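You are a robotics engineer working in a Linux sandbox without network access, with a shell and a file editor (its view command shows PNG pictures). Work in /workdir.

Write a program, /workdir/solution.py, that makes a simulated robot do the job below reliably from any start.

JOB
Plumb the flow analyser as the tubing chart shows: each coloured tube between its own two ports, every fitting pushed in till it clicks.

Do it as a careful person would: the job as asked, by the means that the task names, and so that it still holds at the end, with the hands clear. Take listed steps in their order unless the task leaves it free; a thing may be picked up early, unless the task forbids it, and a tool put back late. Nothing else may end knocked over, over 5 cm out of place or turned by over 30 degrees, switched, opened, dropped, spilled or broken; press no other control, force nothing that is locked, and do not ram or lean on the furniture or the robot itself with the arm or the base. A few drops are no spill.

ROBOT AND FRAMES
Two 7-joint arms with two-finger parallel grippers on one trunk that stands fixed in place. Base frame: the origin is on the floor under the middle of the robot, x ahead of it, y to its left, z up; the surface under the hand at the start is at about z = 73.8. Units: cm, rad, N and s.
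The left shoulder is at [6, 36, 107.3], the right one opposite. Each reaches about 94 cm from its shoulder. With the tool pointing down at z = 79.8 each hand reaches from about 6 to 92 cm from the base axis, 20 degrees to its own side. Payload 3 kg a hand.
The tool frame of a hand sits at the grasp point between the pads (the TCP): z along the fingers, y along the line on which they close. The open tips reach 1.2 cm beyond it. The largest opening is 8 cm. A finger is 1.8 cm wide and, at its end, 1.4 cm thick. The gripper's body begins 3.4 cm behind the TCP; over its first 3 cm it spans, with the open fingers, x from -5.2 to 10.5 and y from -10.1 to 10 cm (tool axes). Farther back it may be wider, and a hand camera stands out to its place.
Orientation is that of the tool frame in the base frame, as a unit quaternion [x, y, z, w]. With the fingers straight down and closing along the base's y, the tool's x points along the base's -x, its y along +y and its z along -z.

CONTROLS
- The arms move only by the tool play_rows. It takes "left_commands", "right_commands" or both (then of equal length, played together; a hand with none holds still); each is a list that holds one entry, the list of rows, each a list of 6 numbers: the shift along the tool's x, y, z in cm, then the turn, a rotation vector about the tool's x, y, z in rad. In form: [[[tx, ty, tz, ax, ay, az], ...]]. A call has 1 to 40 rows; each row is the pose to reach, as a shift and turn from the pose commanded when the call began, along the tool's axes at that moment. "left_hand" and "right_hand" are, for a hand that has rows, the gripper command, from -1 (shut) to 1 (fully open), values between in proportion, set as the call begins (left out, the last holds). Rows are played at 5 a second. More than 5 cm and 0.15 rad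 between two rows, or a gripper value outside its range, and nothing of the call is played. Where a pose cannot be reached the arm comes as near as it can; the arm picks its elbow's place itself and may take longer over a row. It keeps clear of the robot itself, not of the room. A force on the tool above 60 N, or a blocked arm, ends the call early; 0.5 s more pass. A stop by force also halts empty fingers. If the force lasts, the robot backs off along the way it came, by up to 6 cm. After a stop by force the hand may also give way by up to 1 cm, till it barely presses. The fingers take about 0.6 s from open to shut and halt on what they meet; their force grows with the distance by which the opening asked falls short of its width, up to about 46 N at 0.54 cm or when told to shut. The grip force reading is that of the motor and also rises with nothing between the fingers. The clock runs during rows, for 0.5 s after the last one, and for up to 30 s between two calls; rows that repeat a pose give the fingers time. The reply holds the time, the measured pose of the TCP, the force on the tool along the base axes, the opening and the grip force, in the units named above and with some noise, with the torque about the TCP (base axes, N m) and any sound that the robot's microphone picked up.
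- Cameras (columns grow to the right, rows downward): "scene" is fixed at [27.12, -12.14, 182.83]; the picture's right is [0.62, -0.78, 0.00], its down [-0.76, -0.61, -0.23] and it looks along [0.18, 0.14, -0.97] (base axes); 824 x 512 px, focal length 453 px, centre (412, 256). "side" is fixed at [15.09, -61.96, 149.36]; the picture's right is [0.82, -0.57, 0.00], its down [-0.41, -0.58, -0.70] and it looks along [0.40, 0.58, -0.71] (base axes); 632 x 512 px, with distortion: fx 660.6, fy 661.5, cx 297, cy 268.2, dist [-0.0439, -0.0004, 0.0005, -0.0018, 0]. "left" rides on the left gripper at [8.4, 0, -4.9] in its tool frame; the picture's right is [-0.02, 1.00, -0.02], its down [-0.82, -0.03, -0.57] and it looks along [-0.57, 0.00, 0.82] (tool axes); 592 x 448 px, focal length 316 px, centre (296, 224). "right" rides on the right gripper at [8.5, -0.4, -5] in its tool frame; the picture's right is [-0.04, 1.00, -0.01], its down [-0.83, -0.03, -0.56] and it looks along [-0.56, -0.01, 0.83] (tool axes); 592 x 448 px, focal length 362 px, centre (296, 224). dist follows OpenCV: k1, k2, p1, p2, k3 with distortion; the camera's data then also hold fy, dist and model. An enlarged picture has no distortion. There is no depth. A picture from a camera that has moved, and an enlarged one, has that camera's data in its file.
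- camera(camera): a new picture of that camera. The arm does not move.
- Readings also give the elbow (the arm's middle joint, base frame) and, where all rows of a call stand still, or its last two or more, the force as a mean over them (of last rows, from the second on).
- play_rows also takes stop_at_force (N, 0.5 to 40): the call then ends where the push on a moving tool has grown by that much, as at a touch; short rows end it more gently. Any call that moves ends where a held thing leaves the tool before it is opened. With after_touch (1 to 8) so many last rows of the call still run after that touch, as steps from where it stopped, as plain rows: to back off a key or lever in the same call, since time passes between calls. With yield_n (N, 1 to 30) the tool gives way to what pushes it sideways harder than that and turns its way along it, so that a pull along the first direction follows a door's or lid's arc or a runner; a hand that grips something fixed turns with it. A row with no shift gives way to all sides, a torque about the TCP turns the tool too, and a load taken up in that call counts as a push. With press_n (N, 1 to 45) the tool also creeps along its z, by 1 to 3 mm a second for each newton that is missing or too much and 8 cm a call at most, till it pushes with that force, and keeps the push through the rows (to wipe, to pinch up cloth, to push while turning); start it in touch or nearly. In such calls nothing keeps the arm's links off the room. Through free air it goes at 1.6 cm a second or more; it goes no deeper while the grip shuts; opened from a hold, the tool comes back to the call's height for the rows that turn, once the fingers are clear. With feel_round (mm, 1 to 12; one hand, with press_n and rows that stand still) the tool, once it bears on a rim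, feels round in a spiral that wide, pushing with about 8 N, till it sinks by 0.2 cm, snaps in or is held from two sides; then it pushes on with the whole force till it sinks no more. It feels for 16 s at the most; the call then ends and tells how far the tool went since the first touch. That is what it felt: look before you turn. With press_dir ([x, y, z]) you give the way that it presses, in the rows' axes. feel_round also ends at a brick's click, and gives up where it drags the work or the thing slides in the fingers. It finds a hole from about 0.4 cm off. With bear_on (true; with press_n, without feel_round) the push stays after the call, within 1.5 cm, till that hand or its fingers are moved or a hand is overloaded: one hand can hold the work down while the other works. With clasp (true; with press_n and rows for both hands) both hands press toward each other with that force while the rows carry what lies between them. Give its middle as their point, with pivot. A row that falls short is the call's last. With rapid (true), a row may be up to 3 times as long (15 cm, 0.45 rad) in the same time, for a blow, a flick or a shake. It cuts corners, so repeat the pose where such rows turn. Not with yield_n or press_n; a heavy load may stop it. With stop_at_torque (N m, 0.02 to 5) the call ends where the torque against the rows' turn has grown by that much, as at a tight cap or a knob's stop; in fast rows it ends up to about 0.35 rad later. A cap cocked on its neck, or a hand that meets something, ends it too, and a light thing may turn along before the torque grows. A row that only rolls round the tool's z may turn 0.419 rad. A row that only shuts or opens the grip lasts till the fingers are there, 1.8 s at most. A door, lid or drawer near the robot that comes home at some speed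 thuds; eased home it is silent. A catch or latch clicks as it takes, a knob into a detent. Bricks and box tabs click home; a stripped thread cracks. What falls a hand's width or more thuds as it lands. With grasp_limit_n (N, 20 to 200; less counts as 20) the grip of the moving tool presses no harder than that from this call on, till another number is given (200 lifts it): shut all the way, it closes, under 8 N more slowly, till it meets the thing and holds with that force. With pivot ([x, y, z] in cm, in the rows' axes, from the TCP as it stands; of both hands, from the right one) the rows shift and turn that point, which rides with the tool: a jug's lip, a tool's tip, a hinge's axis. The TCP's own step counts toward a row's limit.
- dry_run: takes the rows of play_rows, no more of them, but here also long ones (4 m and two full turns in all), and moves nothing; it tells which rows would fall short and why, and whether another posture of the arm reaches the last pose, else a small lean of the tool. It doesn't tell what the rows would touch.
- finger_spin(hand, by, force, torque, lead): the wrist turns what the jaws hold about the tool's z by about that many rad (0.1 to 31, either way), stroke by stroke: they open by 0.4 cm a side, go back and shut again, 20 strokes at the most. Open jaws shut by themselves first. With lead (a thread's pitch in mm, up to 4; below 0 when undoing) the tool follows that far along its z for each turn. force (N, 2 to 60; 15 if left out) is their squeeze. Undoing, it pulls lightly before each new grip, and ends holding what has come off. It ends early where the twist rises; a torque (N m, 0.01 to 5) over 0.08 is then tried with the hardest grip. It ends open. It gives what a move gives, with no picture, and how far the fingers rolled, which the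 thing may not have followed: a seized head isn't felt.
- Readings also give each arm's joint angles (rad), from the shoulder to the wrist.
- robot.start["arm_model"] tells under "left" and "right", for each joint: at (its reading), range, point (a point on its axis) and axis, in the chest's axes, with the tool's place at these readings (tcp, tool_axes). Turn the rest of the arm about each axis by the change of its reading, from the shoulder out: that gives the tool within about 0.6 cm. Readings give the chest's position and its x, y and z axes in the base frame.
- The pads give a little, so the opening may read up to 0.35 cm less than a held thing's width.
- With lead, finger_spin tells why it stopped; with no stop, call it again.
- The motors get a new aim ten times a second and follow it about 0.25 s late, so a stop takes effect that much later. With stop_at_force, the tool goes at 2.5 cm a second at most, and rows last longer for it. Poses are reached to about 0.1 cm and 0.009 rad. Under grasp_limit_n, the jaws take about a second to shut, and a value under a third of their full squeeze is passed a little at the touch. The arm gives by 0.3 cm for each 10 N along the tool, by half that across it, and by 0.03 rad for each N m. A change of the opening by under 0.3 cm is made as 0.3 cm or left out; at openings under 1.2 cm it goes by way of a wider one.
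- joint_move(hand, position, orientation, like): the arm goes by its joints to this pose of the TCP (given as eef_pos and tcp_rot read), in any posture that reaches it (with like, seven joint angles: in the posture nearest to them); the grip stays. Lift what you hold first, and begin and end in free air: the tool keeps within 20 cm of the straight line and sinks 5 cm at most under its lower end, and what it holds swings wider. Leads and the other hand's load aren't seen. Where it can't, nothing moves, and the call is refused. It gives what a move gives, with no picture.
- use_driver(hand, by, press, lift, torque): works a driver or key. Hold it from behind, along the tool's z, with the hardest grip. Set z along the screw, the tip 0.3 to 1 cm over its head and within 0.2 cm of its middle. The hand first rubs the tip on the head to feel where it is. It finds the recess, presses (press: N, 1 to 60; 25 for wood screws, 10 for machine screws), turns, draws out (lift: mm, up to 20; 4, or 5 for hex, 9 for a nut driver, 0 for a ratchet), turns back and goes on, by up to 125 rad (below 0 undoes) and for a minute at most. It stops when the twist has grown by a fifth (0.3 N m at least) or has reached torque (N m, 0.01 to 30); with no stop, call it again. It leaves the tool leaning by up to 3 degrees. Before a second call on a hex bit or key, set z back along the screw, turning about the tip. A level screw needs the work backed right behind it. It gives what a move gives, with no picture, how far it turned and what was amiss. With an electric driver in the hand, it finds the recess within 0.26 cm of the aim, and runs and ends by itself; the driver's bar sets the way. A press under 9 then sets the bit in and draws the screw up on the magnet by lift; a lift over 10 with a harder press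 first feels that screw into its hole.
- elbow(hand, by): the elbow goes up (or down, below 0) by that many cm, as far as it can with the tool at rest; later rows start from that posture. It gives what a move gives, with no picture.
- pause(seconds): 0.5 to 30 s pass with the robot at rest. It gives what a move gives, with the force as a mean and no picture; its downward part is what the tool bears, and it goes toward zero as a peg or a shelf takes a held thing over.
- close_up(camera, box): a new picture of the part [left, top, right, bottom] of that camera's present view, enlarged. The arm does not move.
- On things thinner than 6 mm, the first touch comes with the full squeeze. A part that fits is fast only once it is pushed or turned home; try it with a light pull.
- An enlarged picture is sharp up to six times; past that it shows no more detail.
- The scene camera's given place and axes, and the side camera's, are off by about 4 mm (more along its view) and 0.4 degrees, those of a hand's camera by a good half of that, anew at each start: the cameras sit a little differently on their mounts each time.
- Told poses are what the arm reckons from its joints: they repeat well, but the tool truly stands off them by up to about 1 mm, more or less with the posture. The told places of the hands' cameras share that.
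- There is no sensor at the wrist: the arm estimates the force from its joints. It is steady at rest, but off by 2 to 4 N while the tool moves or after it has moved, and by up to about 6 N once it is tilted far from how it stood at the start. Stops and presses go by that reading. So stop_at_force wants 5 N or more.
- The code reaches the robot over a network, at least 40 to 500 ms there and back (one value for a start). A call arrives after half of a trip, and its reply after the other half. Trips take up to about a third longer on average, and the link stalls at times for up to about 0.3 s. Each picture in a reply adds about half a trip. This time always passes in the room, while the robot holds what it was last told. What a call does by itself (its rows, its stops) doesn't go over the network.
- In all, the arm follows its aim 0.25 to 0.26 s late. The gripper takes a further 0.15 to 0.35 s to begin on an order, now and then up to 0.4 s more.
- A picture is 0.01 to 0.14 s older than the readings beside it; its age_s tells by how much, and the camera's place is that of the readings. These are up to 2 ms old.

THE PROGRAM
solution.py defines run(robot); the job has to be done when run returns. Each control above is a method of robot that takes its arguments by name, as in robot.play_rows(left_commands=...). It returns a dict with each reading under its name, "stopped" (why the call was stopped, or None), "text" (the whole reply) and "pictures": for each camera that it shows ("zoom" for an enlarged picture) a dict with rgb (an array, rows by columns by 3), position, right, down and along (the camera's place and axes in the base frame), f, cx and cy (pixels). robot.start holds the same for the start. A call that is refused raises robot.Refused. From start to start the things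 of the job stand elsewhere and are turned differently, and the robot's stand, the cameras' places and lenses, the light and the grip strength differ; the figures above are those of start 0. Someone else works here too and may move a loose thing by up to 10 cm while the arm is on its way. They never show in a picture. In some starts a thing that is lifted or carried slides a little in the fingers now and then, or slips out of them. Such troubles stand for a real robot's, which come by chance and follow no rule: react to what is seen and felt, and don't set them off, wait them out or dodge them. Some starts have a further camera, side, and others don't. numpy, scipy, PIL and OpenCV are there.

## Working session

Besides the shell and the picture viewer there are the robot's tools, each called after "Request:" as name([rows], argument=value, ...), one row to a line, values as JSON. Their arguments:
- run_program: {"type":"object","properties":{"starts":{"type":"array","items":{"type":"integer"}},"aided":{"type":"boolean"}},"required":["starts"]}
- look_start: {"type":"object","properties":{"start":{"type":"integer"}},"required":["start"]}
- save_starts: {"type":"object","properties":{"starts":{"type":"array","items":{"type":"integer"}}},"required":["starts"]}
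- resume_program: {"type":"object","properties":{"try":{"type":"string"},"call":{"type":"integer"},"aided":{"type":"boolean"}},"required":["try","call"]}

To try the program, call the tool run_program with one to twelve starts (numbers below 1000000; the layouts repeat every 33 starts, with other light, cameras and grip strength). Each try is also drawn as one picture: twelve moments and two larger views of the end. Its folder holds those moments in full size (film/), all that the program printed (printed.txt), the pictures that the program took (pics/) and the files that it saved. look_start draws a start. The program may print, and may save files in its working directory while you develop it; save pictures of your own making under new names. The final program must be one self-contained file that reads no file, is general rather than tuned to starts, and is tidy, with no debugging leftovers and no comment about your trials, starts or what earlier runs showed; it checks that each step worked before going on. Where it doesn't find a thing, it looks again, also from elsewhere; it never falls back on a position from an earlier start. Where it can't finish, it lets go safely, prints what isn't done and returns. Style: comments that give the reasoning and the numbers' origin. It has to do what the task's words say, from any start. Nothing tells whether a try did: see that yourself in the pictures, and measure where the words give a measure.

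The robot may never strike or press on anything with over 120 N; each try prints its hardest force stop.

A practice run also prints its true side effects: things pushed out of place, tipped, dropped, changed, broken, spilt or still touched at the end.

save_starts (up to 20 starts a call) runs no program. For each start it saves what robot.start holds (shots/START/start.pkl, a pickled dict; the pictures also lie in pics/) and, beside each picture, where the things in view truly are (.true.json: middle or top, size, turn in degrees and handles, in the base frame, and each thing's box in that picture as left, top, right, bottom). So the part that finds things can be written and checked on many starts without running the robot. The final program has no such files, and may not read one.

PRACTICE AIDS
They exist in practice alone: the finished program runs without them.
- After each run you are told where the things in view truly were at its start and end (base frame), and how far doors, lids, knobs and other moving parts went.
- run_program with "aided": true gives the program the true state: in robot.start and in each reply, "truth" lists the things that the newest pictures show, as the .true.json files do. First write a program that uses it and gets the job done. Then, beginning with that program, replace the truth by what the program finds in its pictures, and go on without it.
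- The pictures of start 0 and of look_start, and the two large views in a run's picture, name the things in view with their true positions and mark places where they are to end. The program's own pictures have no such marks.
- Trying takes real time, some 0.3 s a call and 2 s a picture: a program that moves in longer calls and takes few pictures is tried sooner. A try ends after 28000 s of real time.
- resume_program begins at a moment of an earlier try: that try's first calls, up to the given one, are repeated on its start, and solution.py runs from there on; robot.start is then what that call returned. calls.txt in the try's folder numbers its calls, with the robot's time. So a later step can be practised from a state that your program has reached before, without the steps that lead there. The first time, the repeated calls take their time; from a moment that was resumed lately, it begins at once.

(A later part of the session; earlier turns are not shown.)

```bash
cd /workdir && ls && wc -l src/* && cat src/a_head.py src/b_vision.py
```

```text
base.py
build.sh
chaos.py
d.sh
ed.py
geo.py
lib0.py
m.sh
mont.py
my
p.sh
pics
pp.py
rs.py
runs
shots
solution.py
src
src_013
src_017
src_021
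st.py
start0
t1.py
t2.py
t3.py
t4.py
t5.py
t6.py
t7.py
vis.py
x1.py
  104 src/a_head.py
  314 src/b_vision.py
  176 src/c_hand.py
  203 src/d_survey.py
  542 src/e_job.py
   54 src/z_dbg.py
 1393 total
"""Plumb the flow analyser: each coloured tube between the two ports that the chart gives it.

1. Find the ten ports with both hand cameras, and from those views the cameras' mounting errors.
2. Read the colour of each port off the chart.
3. Tube by tube: take one fitting, hoist the tube clear of the others, lay it down before its
   ports and push the fitting in till it snaps; then do the same with the other fitting.
4. Look at all the ports again and redo whatever is not home.

Lengths are in cm, angles in rad, forces in N, places in the base frame unless stated.
"""
from collections import Counter
from contextlib import suppress
from itertools import permutations, product

import cv2
import numpy as np
from scipy.cluster.hierarchy import fclusterdata
from scipy.optimize import least_squares
from scipy.signal import find_peaks
from scipy.spatial import cKDTree
from scipy.spatial.transform import Rotation

UP = np.array([0.0, 0.0, 1.0])
DEG = np.pi / 180

# Nominal sizes, measured in enlarged pictures. Real parts differ from them by a few percent.
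BENCH_Z = 73.8          # as the job states it; only aims the first look
PORT_COUNT = 10         # pump 3, mixer 4, photometer 2, waste 1: left to right, as on the chart
PORT_HEIGHT = 4.65      # a port's axis over the bench
HEX_RADIUS = 0.8        # a fitting's hexagonal body, to its corners
HEX_HALF = 1.2          # half of that body's length
AXIS_HEIGHT = 0.7       # the axis of a fitting that lies on a flat
STEM = 1.0              # the steel stem ahead of the body; all of it goes into the port
CONE = 0.8              # the white cone behind the body, where the tube comes out
CONE_RADIUS = 0.43      # at its foot
TUBE = 0.4              # a tube's thickness
HANG = 37.0             # how far a tube hangs down from the hand that holds one fitting

# Hue of each tube in degrees, and how far a colour cast or shade may move it.
HUES = {"red": (2, 22), "yellow": (50, 22), "green": (140, 28), "blue": (225, 17),
        "purple": (271, 24)}

# With the fingers leaning forward by this much, the hand's body clears the modules' front edge
# at a port, while its camera still clears the things on the bench at a pick.
LEAN = 20 * DEG
MOST_LEAN = 24 * DEG    # with this the camera is only just above a fitting on the bench
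OVER_AXIS = 0.88        # the TCP over a gripped fitting's axis: the tips clear the bench by 1 mm
OPEN = 2.6              # leaves 0.5 cm on each side of a fitting, and clears its neighbours
FULL_PUSH = 44.0        # push fits take up to 42 N; the arm stops at 60 N
SAFE_Z = BENCH_Z + 17   # the things on the modules reach 13 cm over the bench
REACH = 70.0            # from shoulder to wrist; the straight arm has 71.9 cm
TWIST = 145 * DEG       # of the wrist's 164 degrees; leaning sideways uses up the rest
SNAG = 9.0              # a pull that counts as caught; the force reading is off by up to 6 N
PATIENCE = 10           # failures after which a tube is given up
GIVE = 0.035            # how far the arm gives for each newton
MOUNT_DOUBT = np.array([0.25, 0.25, 0.35, 0.25 * DEG, 0.25 * DEG, 0.25 * DEG])  # as stated

# How hard a fitting is to get at; the numbers are its cost in the choice of the next one.
CLEAR, CROWDED, BLOCKED = 0, 1, 10
# How a push ends.
SNAPPED, ENTERED, MISSED = "snapped", "entered", "missed"


def unit(v):
    v = np.asarray(v, float)
    return v / np.linalg.norm(v, axis=-1, keepdims=True)


def wrap(angle):
    return (angle + np.pi) % (2 * np.pi) - np.pi


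def heading(yaw):
    return np.array([np.cos(yaw), np.sin(yaw), 0.0])


def attitude(yaw, lean):
    """Tool axes with the fingers closing level, leaning from straight down toward yaw."""
    return Rotation.from_euler("ZY", [yaw, -lean]).as_matrix() @ np.diag([-1.0, 1.0, -1.0])


def finger_drop(lean):
    """From the TCP down to the fingers' lowest corner."""
    return 1.25 * np.cos(lean) + 0.9 * abs(np.sin(lean))


def grid(*spans):
    """All points of a box whose spans are given as (from, to, count)."""
    axes = np.meshgrid(*[np.linspace(*span) for span in spans], indexing="ij")
    return np.stack(axes, -1).reshape(-1, len(spans))


def best_line(points, tolerance):
    """Indices of the largest set of points that lie on one straight line."""
    best = np.arange(min(len(points), 1))
    for i, a in enumerate(points):
        for b in points[:i]:
            if np.linalg.norm(b - a) > 4 * tolerance:
                along = unit(b - a)
                off = points - a - np.outer((points - a) @ along, along)
                near = np.flatnonzero(np.linalg.norm(off, axis=1) < tolerance)
                if len(near) > len(best):
                    best = near
    return best


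# ---------------------------------------------------------------------------------- seeing

class View:
    """A hand camera's picture with its geometry."""

    def __init__(self, picture, fix):
        self.rgb = np.ascontiguousarray(picture["rgb"], dtype=np.uint8)
        self.f = picture["f"]
        self.centre = np.array([picture["cx"], picture["cy"]], float)
        self.size = np.array(self.rgb.shape[1::-1])
        self.told_eye = np.array(picture["position"], float)
        self.told_axes = np.array([picture[k] for k in ("right", "down", "along")], float).T
        self.masks = {}
        self.correct(fix)

    def correct(self, fix):
        """Apply the camera's mounting error: a shift and a turn, in the camera's axes."""
        self.eye = self.told_eye + self.told_axes @ fix[:3]
        self.axes = self.told_axes @ Rotation.from_rotvec(fix[3:]).as_matrix()

    def project(self, points):
        q = (np.asarray(points) - self.eye) @ self.axes
        return self.centre + self.f * q[..., :2] / np.maximum(q[..., 2:], 1e-3)

    def rays(self, pixels):
        q = (np.asarray(pixels, float) - self.centre) / self.f
        return unit(np.concatenate([q, np.ones_like(q[..., :1])], -1) @ self.axes.T)

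    def on_plane(self, pixels, level, normal=UP):
        rays = self.rays(pixels)
        return self.eye + rays * ((level - self.eye @ normal) / (rays @ normal))[..., None]

    def px_per_cm(self, points):
        return self.f / ((points - self.eye) @ self.axes[:, 2])

    def holds(self, pixels, margin=1):
        return np.all((pixels > margin) & (pixels < self.size - margin), axis=-1)

    def mask(self, colour):
        if not self.masks:
            self.masks = colour_masks(self.rgb)
        return self.masks[colour]


def pixels_of(mask):
    """Centres of a mask's pixels: the picture's corner is at (0, 0)."""
    return np.argwhere(mask)[:, ::-1] + 0.5


def sample(image, pixels):
    """The image's values at a two-dimensional array of pixels."""
    at = np.asarray(pixels - 0.5, np.float32)
    return cv2.remap(np.asarray(image, np.float32), at[..., 0], at[..., 1], cv2.INTER_LINEAR)


def colour_masks(rgb):
    """Which pixels show each tube colour.

    The bench can be tinted much like a tube, so the cut in saturation is set for each picture,
    half way between the background and the pixels that are surely of that colour.
    """
    hue, saturation, value = cv2.split(cv2.cvtColor(
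        cv2.GaussianBlur(rgb.astype(np.float32) / 255, (0, 0), 0.6), cv2.COLOR_RGB2HSV))
    masks = {}
    for colour, (middle, spread) in HUES.items():
        off = wrap((hue - middle) * DEG)
        purity = saturation * np.clip(np.cos(off), 0, 1)
        chroma = purity * value
        in_hue = np.abs(off) < spread * DEG
        dull, faint = np.percentile(purity, 75), np.percentile(chroma, 75)
        sure = in_hue & (purity > max(0.42, dull + 0.1)) & (chroma > max(0.17, faint + 0.07))
        masks[colour] = np.zeros(hue.shape, np.uint8)
        if sure.sum() < 8:
            continue
        cut = max(0.3, (dull + np.median(purity[sure])) / 2)
        likely = in_hue & (purity > cut) & (chroma > 0.3 * np.median(chroma[sure]))
        count, parts = cv2.connectedComponents((likely | sure).astype(np.uint8))
        mask = (np.bincount(parts[sure], minlength=count) > 2)[parts].astype(np.uint8)
        # Blur spreads a colour over a dark bench; the true rim is where it has half faded.
        near = np.ones((5, 5))
        strong = 2 * chroma > cv2.dilate(chroma, near) + cv2.erode(chroma, near)
        masks[colour] = mask & (cv2.erode(mask, near) | strong)
    return masks


def gaps_in(mask, length):
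    """Where a line in the mask breaks off and runs on, as under something that lies across it."""
    lines = (np.eye(length), np.eye(length)[::-1], np.ones((1, length)), np.ones((length, 1)))
    bridged = np.max([cv2.morphologyEx(mask, cv2.MORPH_CLOSE, np.uint8(line), borderValue=0)
                      for line in lines], axis=0)
    return bridged > cv2.dilate(mask, np.ones((3, 3)))


def centre_on_bores(view, points, across):
    """Move guesses on the modules' face to the middle of the dark bore beside each.

    Also gives how clearly a light ring closes round each: near 0.8 for a port, near 0 for
    a letter. The bore's radius is 0.3 cm and the ring's 0.8 cm.
    """
    grey = cv2.cvtColor(view.rgb, cv2.COLOR_RGB2GRAY)
    face = np.array([across, UP])
    disc = grid((-0.5, 0.5, 21), (-0.5, 0.5, 21))
    disc = disc[np.linalg.norm(disc, axis=1) < 0.52] @ face
    for _ in range(6):
        patch = sample(grey, view.project(points[:, None] + disc))
        patch -= patch.min(1, keepdims=True)
        dark = np.clip(1.75 - 2.5 * patch / (patch.max(1, keepdims=True) + 1), 0, 1)
        points = points + dark @ disc / dark.sum(1, keepdims=True)
    circle = np.array([heading(a)[:2] for a in np.arange(16) * np.pi / 8]) @ face
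    ring = sample(grey, view.project(points[:, None] + 0.57 * circle))
    bore = sample(grey, view.project(points[:, None] + 0.12 * circle))
    return points, (ring.min(1) - bore.max(1)) / (ring.max(1) + 10)


def port_pixels(view, level, across):
    """Pixels of all ports in a view, given their rough height and the way the row runs."""
    grey = cv2.cvtColor(view.rgb, cv2.COLOR_RGB2GRAY).astype(np.float32)
    spots = cv2.GaussianBlur(grey, (0, 0), 1.3) - cv2.GaussianBlur(grey, (0, 0), 4)
    pixels = pixels_of((spots == cv2.erode(spots, np.ones((5, 5)))) & (spots < -3))
    points = view.on_plane(pixels[view.rays(pixels)[:, 2] < -0.2], level)
    points = points[np.linalg.norm(points - view.eye, axis=1) < 75]
    if not len(points):
        return np.zeros((0, 2))
    points, clarity = centre_on_bores(view, points, across)
    kept = []
    for i in np.argsort(-clarity):
        if clarity[i] > 0.35 and all(np.linalg.norm(points[i] - points[j]) > 2 for j in kept):
            kept.append(i)
    return view.project(points[kept][best_line(points[kept], 0.7)])


def chart_colours(view, foot, across):
    """The colours of the chart's ports from left to right, or None if they aren't all seen.

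    A coloured line runs down from each port's dot. So a level sweep just under the dots crosses
    ten thin stripes on white paper, two of each colour; all sweeps that do so get a vote.
    """
    # Dividing by the paper beside a line takes out the camera's colour cast.
    rgb = cv2.GaussianBlur(view.rgb.astype(np.float32) / 255, (0, 0), 0.8)
    paper = cv2.morphologyEx(rgb, cv2.MORPH_CLOSE, np.ones((15, 15)))
    hue, ink, _ = cv2.split(cv2.cvtColor(rgb / (paper + 0.01), cv2.COLOR_RGB2HSV))
    ink *= paper.min(2) > np.maximum(0.25, 0.7 * paper.max(2))
    sweep = np.arange(45, -45, -0.1)[:, None]
    votes = Counter()
    for height, slope in grid((8, 36, 57), (-0.1, 0.1, 5)):
        pixels = view.project(foot + sweep * across + (height + slope * sweep) * UP)
        column, row = pixels[view.holds(pixels)].astype(int).T
        stripes = find_peaks(ink[row, column], prominence=0.18, width=(2, 25))[0]
        colours = [min(HUES, key=lambda colour: abs(wrap((HUES[colour][0] - seen) * DEG)))
                   for seen in hue[row, column][stripes]]
        if all(colours.count(colour) == 2 for colour in HUES):
            votes[tuple(colours)] += 1
    for colours, count in votes.most_common(1):
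        if count >= max(5, 0.7 * sum(votes.values())):
            return colours
    return None


class Fitting:
    """A fitting's pose: the middle of its body, yaw, pitch (stem up), roll, and its scale."""

    # The body's corners; its ends are chamfered by 0.08 cm.
    CORNERS = np.array([[x, r * np.cos(a), r * np.sin(a)]
                        for x, r in ((-HEX_HALF, HEX_RADIUS - 0.08), (0.08 - HEX_HALF, HEX_RADIUS),
                                     (HEX_HALF - 0.08, HEX_RADIUS), (HEX_HALF, HEX_RADIUS - 0.08))
                        for a in np.arange(6) * np.pi / 3])

    def __init__(self, colour, pose, match=0.0):
        self.colour, self.pose, self.match = colour, np.array(pose, float), match
        self.middle = self.pose[:3]
        self.yaw, self.pitch, self.roll, self.scale = self.pose[3:]
        self.axes = Rotation.from_euler("ZYX", [self.yaw, -self.pitch, self.roll]).as_matrix()

    def point(self, along):
        """A point of the axis, by its nominal distance ahead of the middle."""
        return self.middle + self.axes[:, 0] * along * self.scale

    def placed(self, shape):
        """Points given in the nominal fitting's own axes, in the base frame."""
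        return self.middle + self.scale * shape @ self.axes.T

    def grasp(self, back=0):
        """The TCP's place to take it: the pads on its rear, the front 0.5 cm sticking out."""
        return self.point(-0.6 - back) - OVER_AXIS * attitude(self.yaw, self.pitch)[:, 2]

    def changed(self, shift=(0, 0, 0), yaw=0, pitch=0, roll=0, scale=0):
        return Fitting(self.colour, self.pose + [*shift, yaw, pitch, roll, scale])


def body_rims(view, fitting):
    """Sixty points round the body's outline, in its own axes, and their normals in the picture."""
    corners = view.project(fitting.placed(Fitting.CORNERS))
    hull = cv2.convexHull(corners.astype(np.float32), returnPoints=False)[:, 0]
    hull = np.append(hull, hull[0])
    sides = np.diff(corners[hull], axis=0)
    way = np.append(0, np.cumsum(np.linalg.norm(sides, axis=1)))
    at = (np.arange(60) + 0.5) / 60 * way[-1]
    shape = np.column_stack([np.interp(at, way, axis) for axis in Fitting.CORNERS[hull].T])
    return shape, unit(sides[np.searchsorted(way, at) - 1])[:, ::-1] * [1, -1]


def tail_rims(view, fitting):
    """The same for a fitting in the fingers, which is seen from behind.

    Glare whitens its top face there, so the rims used are the rear face's lower outline and
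    the upper halves of the cone's foot and of the tube's root, whose offset tells the pitch.
    """
    shape, normals = body_rims(view, fitting)
    rear = shape[:, 0] < 0.1 - HEX_HALF
    rims = [(shape[rear], normals[rear])]
    spokes = np.array([[0, np.sin(a), np.cos(a)]
                       for a in fitting.roll + np.linspace(-75, 75, 16) * DEG])
    for behind, radius, outward in ((0, CONE_RADIUS, -1), (CONE, TUBE / 2, 1)):
        circle = [-HEX_HALF - behind, 0, 0] + radius * spokes
        near, far = (view.project(fitting.placed(circle + k * spokes)) for k in (0, 0.1 * outward))
        rims.append((circle, unit(far - near)))
    return [np.vstack(part) for part in zip(*rims)]


class Outline:
    """Where the fitting's colour ends in a view, searched for across the expected rims.

    Where the colour runs on, as into the tube, nothing is found.
    """

    def __init__(self, view, fitting, rims, reach):
        self.view, self.px_per_cm = view, view.px_per_cm(fitting.middle)
        self.blur = 0.015 + 0.5 / self.px_per_cm
        shape, normals = rims(view, fitting)
        points = view.project(fitting.placed(shape))
        steps = np.linspace(-1, 1, 61) * (reach + self.blur) * self.px_per_cm
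        lines = points[:, None] + steps[:, None] * normals[:, None]
        inside = sample(view.mask(fitting.colour), lines) > 0.5
        rim = inside[:, :-1] & ~inside[:, 1:] & view.holds(lines[:, 1:])
        between = (steps[:-1] + steps[1:]) / 2
        nearest = between[np.argmin(np.where(rim, np.abs(between), np.inf), axis=1)]
        found = rim.any(1)
        self.shape, self.normals = shape[found], normals[found]
        self.rim = (points + normals * nearest[:, None])[found]
        self.searched = max(np.sum(view.holds(points) | found), 20)

    def gaps(self, fitting):
        """How far a fitting's rims are from those found, in blur widths."""
        off = self.view.project(fitting.placed(self.shape)) - self.rim
        return np.sum(off * self.normals, axis=1) / self.px_per_cm / self.blur


def fit_fitting(views, guess, doubt, starts, rims=body_rims):
    """Fit a fitting's pose to the views, from each of the starts, and give the best.

    doubt tells how far each number of the guess may be off. The result's match is the share
    of the rims found where the fit puts them, in the view where that share is least.
    """
    def misfit(pose, outlines, slack):
        # A Cauchy loss discounts shadows and crossing tubes. Neighbouring rim points err
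        # alike, so each counts for a quarter of a measurement.
        fitting = Fitting(guess.colour, pose)
        gap = np.concatenate([outline.gaps(fitting) for outline in outlines])
        robust = np.sign(gap) * slack * np.sqrt(np.log1p((gap / slack) ** 2))
        return np.concatenate([robust / 2, (pose - guess.pose) / doubt])

    def refine(fitting):
        for reach, slack in ((0.6, 4), (0.4, 2.5), (0.25, 1.5), (0.15, 1)):
            outlines = [Outline(view, fitting, rims, reach) for view in views]
            fitting = Fitting(guess.colour, least_squares(
                misfit, fitting.pose, args=(outlines, slack), x_scale=doubt, max_nfev=8).x)
        fitting.match = min(np.sum(np.abs(outline.gaps(fitting)) < 2) / outline.searched
                            for outline in outlines)
        return fitting

    if not all(view.holds(view.project(guess.middle), -80) for view in views):
        return Fitting(guess.colour, guess.pose)
    return max(map(refine, starts), key=lambda fitting: fitting.match)


def tail_evidence(view, fitting):
    """How well the picture behind the body shows a white cone and then the tube, 0 to 2."""
    def patch(image, along, half_width):
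        points = grid((*along, 5), (-half_width, half_width, 9), (0, 0, 1)) @ fitting.axes.T
        return sample(image, view.project(fitting.middle + points).reshape(5, 9, 2))

    white = patch(view.rgb.min(2), (-HEX_HALF - 0.7, -HEX_HALF - 0.3), 0.3).mean() / 150
    end = -HEX_HALF - CONE
    tube = patch(view.mask(fitting.colour), (end - 1.3, end - 0.3), 0.6).max(1).mean()
    return min(white, 1) + tube


def lying_fittings(view, colour, bench, wanted):
    """Fittings of one colour in a view from above, at the places that wanted(point) allows."""
    mask = view.mask(colour)
    level = bench + AXIS_HEIGHT
    # The body is at least 0.7 cm thick from its rim to its middle, two tubes side by side 0.4.
    depth = cv2.distanceTransform(cv2.morphologyEx(mask, cv2.MORPH_CLOSE, np.ones((3, 3))),
                                  cv2.DIST_L2, cv2.DIST_MASK_PRECISE)
    inner = depth > 0
    depth[inner] = (depth[inner] - 0.5) / view.px_per_cm(view.on_plane(pixels_of(inner), level))
    count, cores = cv2.connectedComponents((depth > 0.43).astype(np.uint8))
    found = []
    for core in range(1, count):
        pixel = pixels_of(cores == core).mean(0)
        middle = view.on_plane(pixel, level)
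        if depth[cores == core].max() > 1.4 or not view.holds(pixel, 30) or not wanted(middle):
            continue
        turns = [Fitting(colour, [*middle, yaw, 0, 0, 1])
                 for yaw in np.arange(-18, 18) * 10 * DEG]
        evidence = np.array([tail_evidence(view, turn) for turn in turns])
        guess = turns[np.argmax(2 * evidence + np.roll(evidence, 1) + np.roll(evidence, -1))]
        fitting = fit_fitting([view], guess, [1, 1, 0.05, 0.5, 0.03, 0.2, 0.08], [guess])
        if fitting.match > 0.55 and tail_evidence(view, fitting) > 0.8 and all(
                np.linalg.norm(fitting.middle - other.middle) > 1.2 for other in found):
            found.append(fitting)
    return found
```

```bash
cd /workdir && cat src/c_hand.py src/d_survey.py
```

```text
# ---------------------------------------------------------------------------------- moving

class Trouble(Exception):
    """A step hasn't worked; the text says how that showed."""


class Hand:
    """One arm with its gripper and camera. place, yaw and lean are the commanded pose."""

    def __init__(self, robot, side):
        self.robot, self.side, self.reply = robot, side, robot.start
        self.sign = 1 if side == "left" else -1
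        self.shoulder = np.array(robot.start["chest position"]) + [6, 36 * self.sign, 0]
        self.rest_joints = self.read("joint angles")
        self.yaw = 0.0
        self.adopt_pose()
        self.start_pose = self.measured()
        self.fix = np.zeros(6)
        view = View(robot.start["pictures"][side], self.fix)
        self.eye = (view.eye - self.place) @ self.axes
        along = view.axes[:, 2] @ self.axes
        self.squint = np.arctan2(-along[0], along[2])
        self.hold = None
        self.heard_snap = False

    def read(self, name):
        return np.array(self.reply[f"{self.side}_{name}"], float)

    def measured(self):
        return self.read("eef_pos"), Rotation.from_quat(self.read("tcp_rot")).as_matrix()

    def adopt_pose(self):
        """Take the measured pose for the commanded one, as the robot does after a stop."""
        self.place, self.axes = self.measured()
        self.yaw += wrap(np.arctan2(-self.axes[0, 1], self.axes[1, 1]) - self.yaw)
        self.lean = np.arctan2(self.axes[:, 2] @ heading(self.yaw), -self.axes[2, 2])

    def twist(self, place, yaw):
        """How far the wrist is turned from mid-range, which is 45 degrees inward of the arm."""
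        span = place - self.shoulder
        return yaw - np.arctan2(span[1], span[0]) + 45 * DEG * self.sign

    def facing(self, place, yaw):
        """The same heading, as the angle by which the wrist can turn to it."""
        twist = self.twist(place, yaw)
        return yaw - twist + wrap(twist)

    def strain(self, place, yaw, lean):
        """How much of the arm's reach or of its wrist's turn a pose needs; 1 is the limit.

        By the arm model, the wrist is 20.7 cm behind the TCP and 8.8 cm off the tool's axis.
        """
        axis, span = attitude(yaw, lean)[:, 2], place - self.shoulder
        stretch = np.hypot(span @ axis - 20.7, np.linalg.norm(np.cross(span, axis)) - 8.8)
        return max(stretch / REACH, abs(self.twist(place, yaw)) / TWIST)

    def move(self, place, yaw=None, lean=None, opening=None, pace=3.5, settle=0, **guard):
        """Go there in a straight line, at pace cm a row, and stand still for settle rows."""
        start = np.array([*self.place, self.yaw, self.lean])
        goal = np.array([*place, self.yaw if yaw is None else yaw,
                         self.lean if lean is None else lean])
        way = goal - start
        count = 1 + int(max(np.linalg.norm(way[:3]) / pace, np.linalg.norm(way[3:]) / 0.12))
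        poses = [start + way * min(row / count, 1) for row in range(1, count + settle + 1)]
        orders = dict(guard)
        if opening is not None:
            orders[f"{self.side}_hand"] = opening / 4 - 1
        # Twenty rows to a call keep each turn well under half a circle.
        for first in range(0, len(poses), 20):
            part = poses[first:first + 20]
            orders[f"{self.side}_commands"] = [[np.append(
                (pose[:3] - self.place) @ self.axes,
                Rotation.from_matrix(self.axes.T @ attitude(*pose[3:])).as_rotvec()).tolist()
                for pose in part]]
            self.reply = self.robot.play_rows(**orders)
            self.heard_snap |= "snap" in self.reply["text"]
            self.place, (self.yaw, self.lean) = part[-1][:3], part[-1][3:]
            self.axes = attitude(self.yaw, self.lean)
            dbg_move(self)  #DBG
            give = 0.6 + GIVE * 1.5 * np.linalg.norm(self.read("force"))
            if self.reply["stopped"] or np.linalg.norm(self.read("eef_pos") - self.place) > give:
                self.adopt_pose()
                raise Trouble(f"the {self.side} arm stopped short")

    def grip(self, opening, **limit):
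        """Set the fingers and wait for them: they start up to 0.75 s late."""
        self.move(self.place, opening=opening, settle=4, **limit)
        return float(self.read("opening"))

    def rise(self):
        """Lift the empty hand out from among the tubes.

        A plugged tube can catch on the step behind a pad. It comes off when the hand goes back
        down and a little along the pull, which puts the slack tube midway between the fingers.
        """
        low = self.place
        for shift in (2, 4, -2, 6, 0):
            try:
                if self.place[2] < SAFE_Z - 1:
                    self.move([*self.place[:2], SAFE_Z], stop_at_force=SNAG)
                return
            except Trouble:
                across = self.axes[:, 1] * np.sign(self.axes[:, 1] @ self.read("force"))
                with suppress(Trouble):
                    self.move(low + 1.5 * UP, opening=5, stop_at_force=SNAG)
                    self.move(self.place + shift * across, stop_at_force=SNAG)
        raise Trouble(f"the {self.side} hand is caught")

    def unwind(self):
        """With the upper arm upright, its two rolling joints can wind up against each other
        till they are at their ends. Go back to a posture like the first one."""
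        if np.abs(self.read("joint angles") - self.rest_joints)[[0, 2]].max() > 1.5:
            dbg("unwind", self.side, self.read("joint angles"))  #DBG
            self.move([min(self.place[0], 50), self.place[1], SAFE_Z + 17], 0, 0)
            with suppress(self.robot.Refused):
                self.reply = self.robot.joint_move(
                    hand=self.side, position=self.place.tolist(), like=self.rest_joints.tolist(),
                    orientation=Rotation.from_matrix(self.axes).as_quat().tolist())
                self.adopt_pose()
            dbg("unwound", self.read("joint angles"), self.reply["stopped"])  #DBG

    def travel(self, place, yaw, lean, opening=None):
        """Go there with an empty hand, at a height that clears the modules."""
        self.rise()
        self.unwind()
        self.move([*place[:2], max(place[2], SAFE_Z)], yaw, lean, opening)
        if place[2] < SAFE_Z:
            self.move(place, stop_at_force=SNAG)

    def park(self):
        """Wait out to the side, clear of the other arm."""
        place = self.shoulder + [34, 16 * self.sign, 0]
        if np.linalg.norm(place - self.place) > 2:
            self.travel(place, 0, 0)

    def view(self, box=None):
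        """A new picture, once the arm has come to rest; with a box, an enlarged one."""
        self.reply = self.robot.pause(seconds=0.5)
        self.adopt_pose()
        if box is None:
            reply = self.robot.camera(camera=self.side)
        else:
            reply = self.robot.close_up(camera=self.side, box=box)
        dbg_view(reply)  #DBG
        return View(reply["pictures"][self.side if box is None else "zoom"], self.fix)

    def pose_to_see(self, eye, target, yaw):
        """The pose that puts the camera at eye, with the target half way up its picture."""
        sight = np.subtract(target, eye)
        lean = np.arctan2(sight @ heading(yaw), -sight[2]) - self.squint
        return eye - attitude(yaw, lean) @ self.eye, yaw, lean

    def close_up(self, points):
        """An enlarged picture that shows these points, as far as the camera sees them."""
        lens = View(self.robot.start["pictures"][self.side], np.zeros(6))
        place, axes = self.start_pose
        pixels = lens.project(place + (points - self.place) @ self.axes @ axes.T)
        low, high = np.clip([pixels.min(0), pixels.max(0)], 0, lens.size)
        half = lens.size * max(*((high - low) / lens.size), 0.25) / 2
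        middle = np.clip((low + high) / 2, half, lens.size - half)
        return self.view([int(edge) for edge in (*(middle - half), *(middle + half))])

    def note_hold(self, fitting):
        self.hold = (fitting, *self.measured())

    def held(self, place=None, axes=None):
        """Where the held fitting is now, or would be with the hand in another pose."""
        if place is None:
            place, axes = self.measured()
        fitting, noted_place, noted_axes = self.hold
        turn = axes @ noted_axes.T
        yaw, dip, roll = Rotation.from_matrix(turn @ fitting.axes).as_euler("ZYX")
        middle = place + turn @ (fitting.middle - noted_place)
        return Fitting(fitting.colour, [*middle, yaw, -dip, roll, fitting.scale])


# ---------------------------------------------------------------------------------- surveying

class Panel:
    """The row of ports from left to right, and a frame on the bench under its middle:
    out from the modules' face, to the left, and up."""

    def __init__(self, ports):
        self.ports = ports[np.argsort(-ports[:, 1])]
        self.left = unit((self.ports[0] - self.ports[-1]) * [1, 1, 0])
        self.ahead = np.cross(self.left, UP)
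        self.yaw = np.arctan2(self.ahead[1], self.ahead[0])
        self.origin = (self.ports[0] + self.ports[-1]) / 2 - PORT_HEIGHT * UP
        self.bench = self.origin[2]
        self.axes = np.array([-self.ahead, self.left, UP])
        self.sides = self.local(self.ports)[:, 1]

    def at(self, out, side, up):
        return self.origin + np.array([out, side, up]) @ self.axes

    def local(self, points):
        return (points - self.origin) @ self.axes.T


def adjust_bundle(sightings):
    """The ports' places and both cameras' mounting errors, from (hand's number, view, pixels)."""
    def cloud(level):
        return np.vstack([view.on_plane(pixels, level) for _, view, pixels in sightings])

    # At the ports' true height, the rays from all views meet.
    points = cloud(max(BENCH_Z + PORT_HEIGHT + np.arange(-3, 3, 0.1),
                       key=lambda level: len(cKDTree(cloud(level)).query_pairs(0.7))))
    heaps = fclusterdata(points, 1.2, "distance")
    ports = np.array([np.median(points[heaps == heap], axis=0)
                      for heap, count in Counter(heaps).items() if count > 1])
    if len(ports) != PORT_COUNT:
        return None
    gaps, owners = cKDTree(ports).query(points)
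    cuts = np.cumsum([len(pixels) for _, _, pixels in sightings])
    design = np.column_stack([np.ones(PORT_COUNT), ports[:, 1]])

    def misfit(numbers):
        fixes, places = numbers[:12].reshape(2, 6), numbers[12:].reshape(-1, 3)
        errors = []
        for (hand, view, pixels), owner in zip(sightings, np.split(owners, cuts)):
            view.correct(fixes[hand] * MOUNT_DOUBT)
            seen = places[owner]
            errors.append((view.project(seen) - pixels) / view.px_per_cm(seen)[:, None])
        # A sighting is as good as the arm's pose, 0.05 cm; the row is straight and level.
        bow = places[:, 0] - design @ np.linalg.lstsq(design, places[:, 0], rcond=None)[0]
        return np.concatenate([np.vstack(errors)[gaps < 1.2].ravel() / 0.05, numbers[:12],
                               bow / 0.1, (places[:, 2] - places[:, 2].mean()) / 0.1])

    numbers = least_squares(misfit, np.append(np.zeros(12), ports), loss="soft_l1", f_scale=2).x
    dbg("bundle", [len(s[2]) for s in sightings], "rms", np.std(misfit(numbers)), numbers[:12])  #DBG
    return numbers[12:].reshape(-1, 3), numbers[:12].reshape(2, 6) * MOUNT_DOUBT


def survey(hands):
    """Find the ports: roughly from afar, then closely from three sides with each hand."""
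    def sight(number, eye, target, across):
        hand = hands[number]
        yaw = np.arctan2(*np.subtract(target, eye)[1::-1])
        hand.travel(*hand.pose_to_see(eye, target, yaw), opening=8)
        view = hand.view()
        pixels = port_pixels(view, level, across)
        sightings.append((number, view, pixels))
        return view.on_plane(pixels, level)

    level, sightings, rough = BENCH_Z + PORT_HEIGHT, [], np.zeros((0, 3))
    for shift in (0, 8, -6):
        for number, hand in enumerate(hands):
            eye, target = [38 + shift, 26 * hand.sign, level + 24], [75, 16 * hand.sign, level]
            rough = np.vstack([rough, sight(number, eye, target, heading(90 * DEG))])
        row = rough[best_line(rough, 1.0)]
        if len(row) < PORT_COUNT:
            continue
        panel = Panel(row)
        for number, hand in enumerate(hands):
            hands[1 - number].park()
            for side, swing, rise in ((22, 25, 50), (16, 0, 30), (10, -30, 42)):
                target = panel.at(0, hand.sign * (side + shift), PORT_HEIGHT)
                toward = heading(panel.yaw + hand.sign * swing * DEG)
                eye = target + 26 * (np.sin(rise * DEG) * UP - np.cos(rise * DEG) * toward)
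                sight(number, eye, target, panel.left)
        found = adjust_bundle(sightings)
        if found:
            ports, (hands[0].fix, hands[1].fix) = found
            return Panel(ports)
    raise Trouble("the ten ports weren't found")


def read_chart(hands, panel):
    """The colour of each port. The chart stands about 20 cm behind the modules' face."""
    for out, side, up in ((22, 0, 34), (16, 6, 30), (16, -6, 30), (30, 0, 40)):
        eye = panel.at(out, side, up)
        hand, other = hands if eye[1] > 0 else hands[::-1]
        other.park()
        hand.travel(*hand.pose_to_see(eye, panel.at(-20, side, 16), panel.yaw), opening=8)
        colours = chart_colours(hand.view(), panel.at(-20, 0, 0), panel.left)
        if colours:
            return colours
    raise Trouble("the chart couldn't be read")


class Layout:
    """The loose fittings and all tubes before the modules, as seen from above."""

    def __init__(self, panel):
        self.panel, self.fittings = panel, []
        self.tubes = {colour: np.zeros((0, 3)) for colour in HUES}
        self.crossings = {pair: [] for pair in permutations(HUES, 2)}   # by (upper, lower) tube

    def on_bench(self, points):
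        out, side, _ = self.panel.local(points).T
        return (out > 0.4) & (out < 45) & (np.abs(side) < 62)

    def add(self, view):
        def points(mask):
            places = view.on_plane(pixels_of(mask), self.panel.bench + TUBE)
            return places[self.on_bench(places)]

        # A tube hides up to about 2 cm of one that it crosses aslant.
        length = 2 * int(view.px_per_cm(view.on_plane(view.centre, self.panel.bench))) + 1
        for colour in HUES:
            self.tubes[colour] = np.vstack([self.tubes[colour], points(view.mask(colour))[::3]])
            gaps = gaps_in(view.mask(colour), length)
            for upper in set(HUES) - {colour}:
                self.crossings[upper, colour].extend(points(gaps & view.mask(upper)))
            for new in lying_fittings(view, colour, self.panel.bench, self.on_bench):
                if not self.find(new, 1.5):
                    self.fittings.append(new)

    def find(self, fitting, within):
        return next((seen for seen in self.ends(fitting.colour)
                     if np.linalg.norm(seen.middle - fitting.middle) < within), None)

    def ends(self, colour):
        return [fitting for fitting in self.fittings if fitting.colour == colour]

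    def points_of(self, colours):
        return np.vstack([np.zeros((0, 3))] + [self.tubes[colour] for colour in colours])

    def lies_on(self, upper, fitting):
        """How much another tube hinders hoisting by this fitting. Lying across its tube, that
        one is dragged along; just behind the fitting, it is even carried up."""
        over, under = self.crossings[upper, fitting.colour], self.crossings[fitting.colour, upper]
        if len(over) <= len(under) / 2:
            return CLEAR
        return np.interp(np.linalg.norm(over - fitting.middle, axis=1).min(), (6, 14), (7, 3))

    def bight(self, fitting):
        """1 if the rest of its tube lies to the left of a fitting, -1 if to the right."""
        left = heading(fitting.yaw + 90 * DEG)
        return 1 if np.mean((self.tubes[fitting.colour] - fitting.middle) @ left) > 0 else -1

    def trace(self, fitting):
        """Follow the tube back from a fitting's cone, 1 cm at a time: places, and yaws there."""
        place = fitting.point(-HEX_HALF - CONE) * [1, 1, 0] + self.panel.bench * UP
        back, course = -heading(fitting.yaw), []
        for _ in range(16):
            span = (self.tubes[fitting.colour] - place) * [1, 1, 0]
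            far = np.linalg.norm(span, axis=1)
            onward = (far > 0.5) & (far < 1.8) & (span @ back > 0.75 * far)
            if not onward.any():
                break
            back = unit(span[onward].mean(0))
            place = place + back
            course.append((place, np.arctan2(-back[1], -back[0])))
        return course

    def hindrance(self, fitting, place, yaw, colours, fixed=()):
        """How much the tubes of these colours are in the way of a grasp on a fitting or its tube.

        The open fingers take up the room from 1.3 to 2.8 cm on each side. They can stand on a
        tube that lies on the bench, but not on a fitting. A tube that is fixed in a port comes
        down to the bench only 12 cm out, and nearer than that it would catch in the fingers.
        """
        def room(points):
            span = np.reshape(points, (-1, 3)) - place
            across = np.abs(span @ heading(yaw + 90 * DEG))
            return across[np.abs(span @ heading(yaw) - 0.3) < 1.5].min(initial=np.inf)

        bodies = [other.point(along) for other in self.fittings for along in (-1.2, 0, 1.2)
                  if other is not fitting and other.colour in colours]
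        arches = self.points_of(set(fixed) - {fitting.colour})
        free = room(self.points_of(set(colours) - {fitting.colour}))
        if free < 0.55 or room(bodies) < 3.2 or room(
                arches[self.panel.local(arches)[:, 0] < 12]) < 1.7:
            return BLOCKED
        return CROWDED if free < 2.9 else CLEAR

    def clear_spot(self, colour, outs, sides, shunned):
        """The place in a patch of the bench with most room round it, the more central the better."""
        def distances(points):
            return cKDTree(np.vstack([*points, self.panel.origin])[:, :2]).query(spots[:, :2])[0]

        spots = np.array([self.panel.at(*spot, 0) for spot in grid((*outs, 9), (*sides, 15))])
        bodies = [other.middle for other in self.fittings if other.colour != colour]
        room = np.minimum(distances([self.points_of(set(HUES) - {colour}), *shunned]), 4.5)
        room += np.minimum(distances(bodies), 7)
        return spots[np.argmax(room - 0.15 * np.linalg.norm(spots - spots.mean(0), axis=1))]
```

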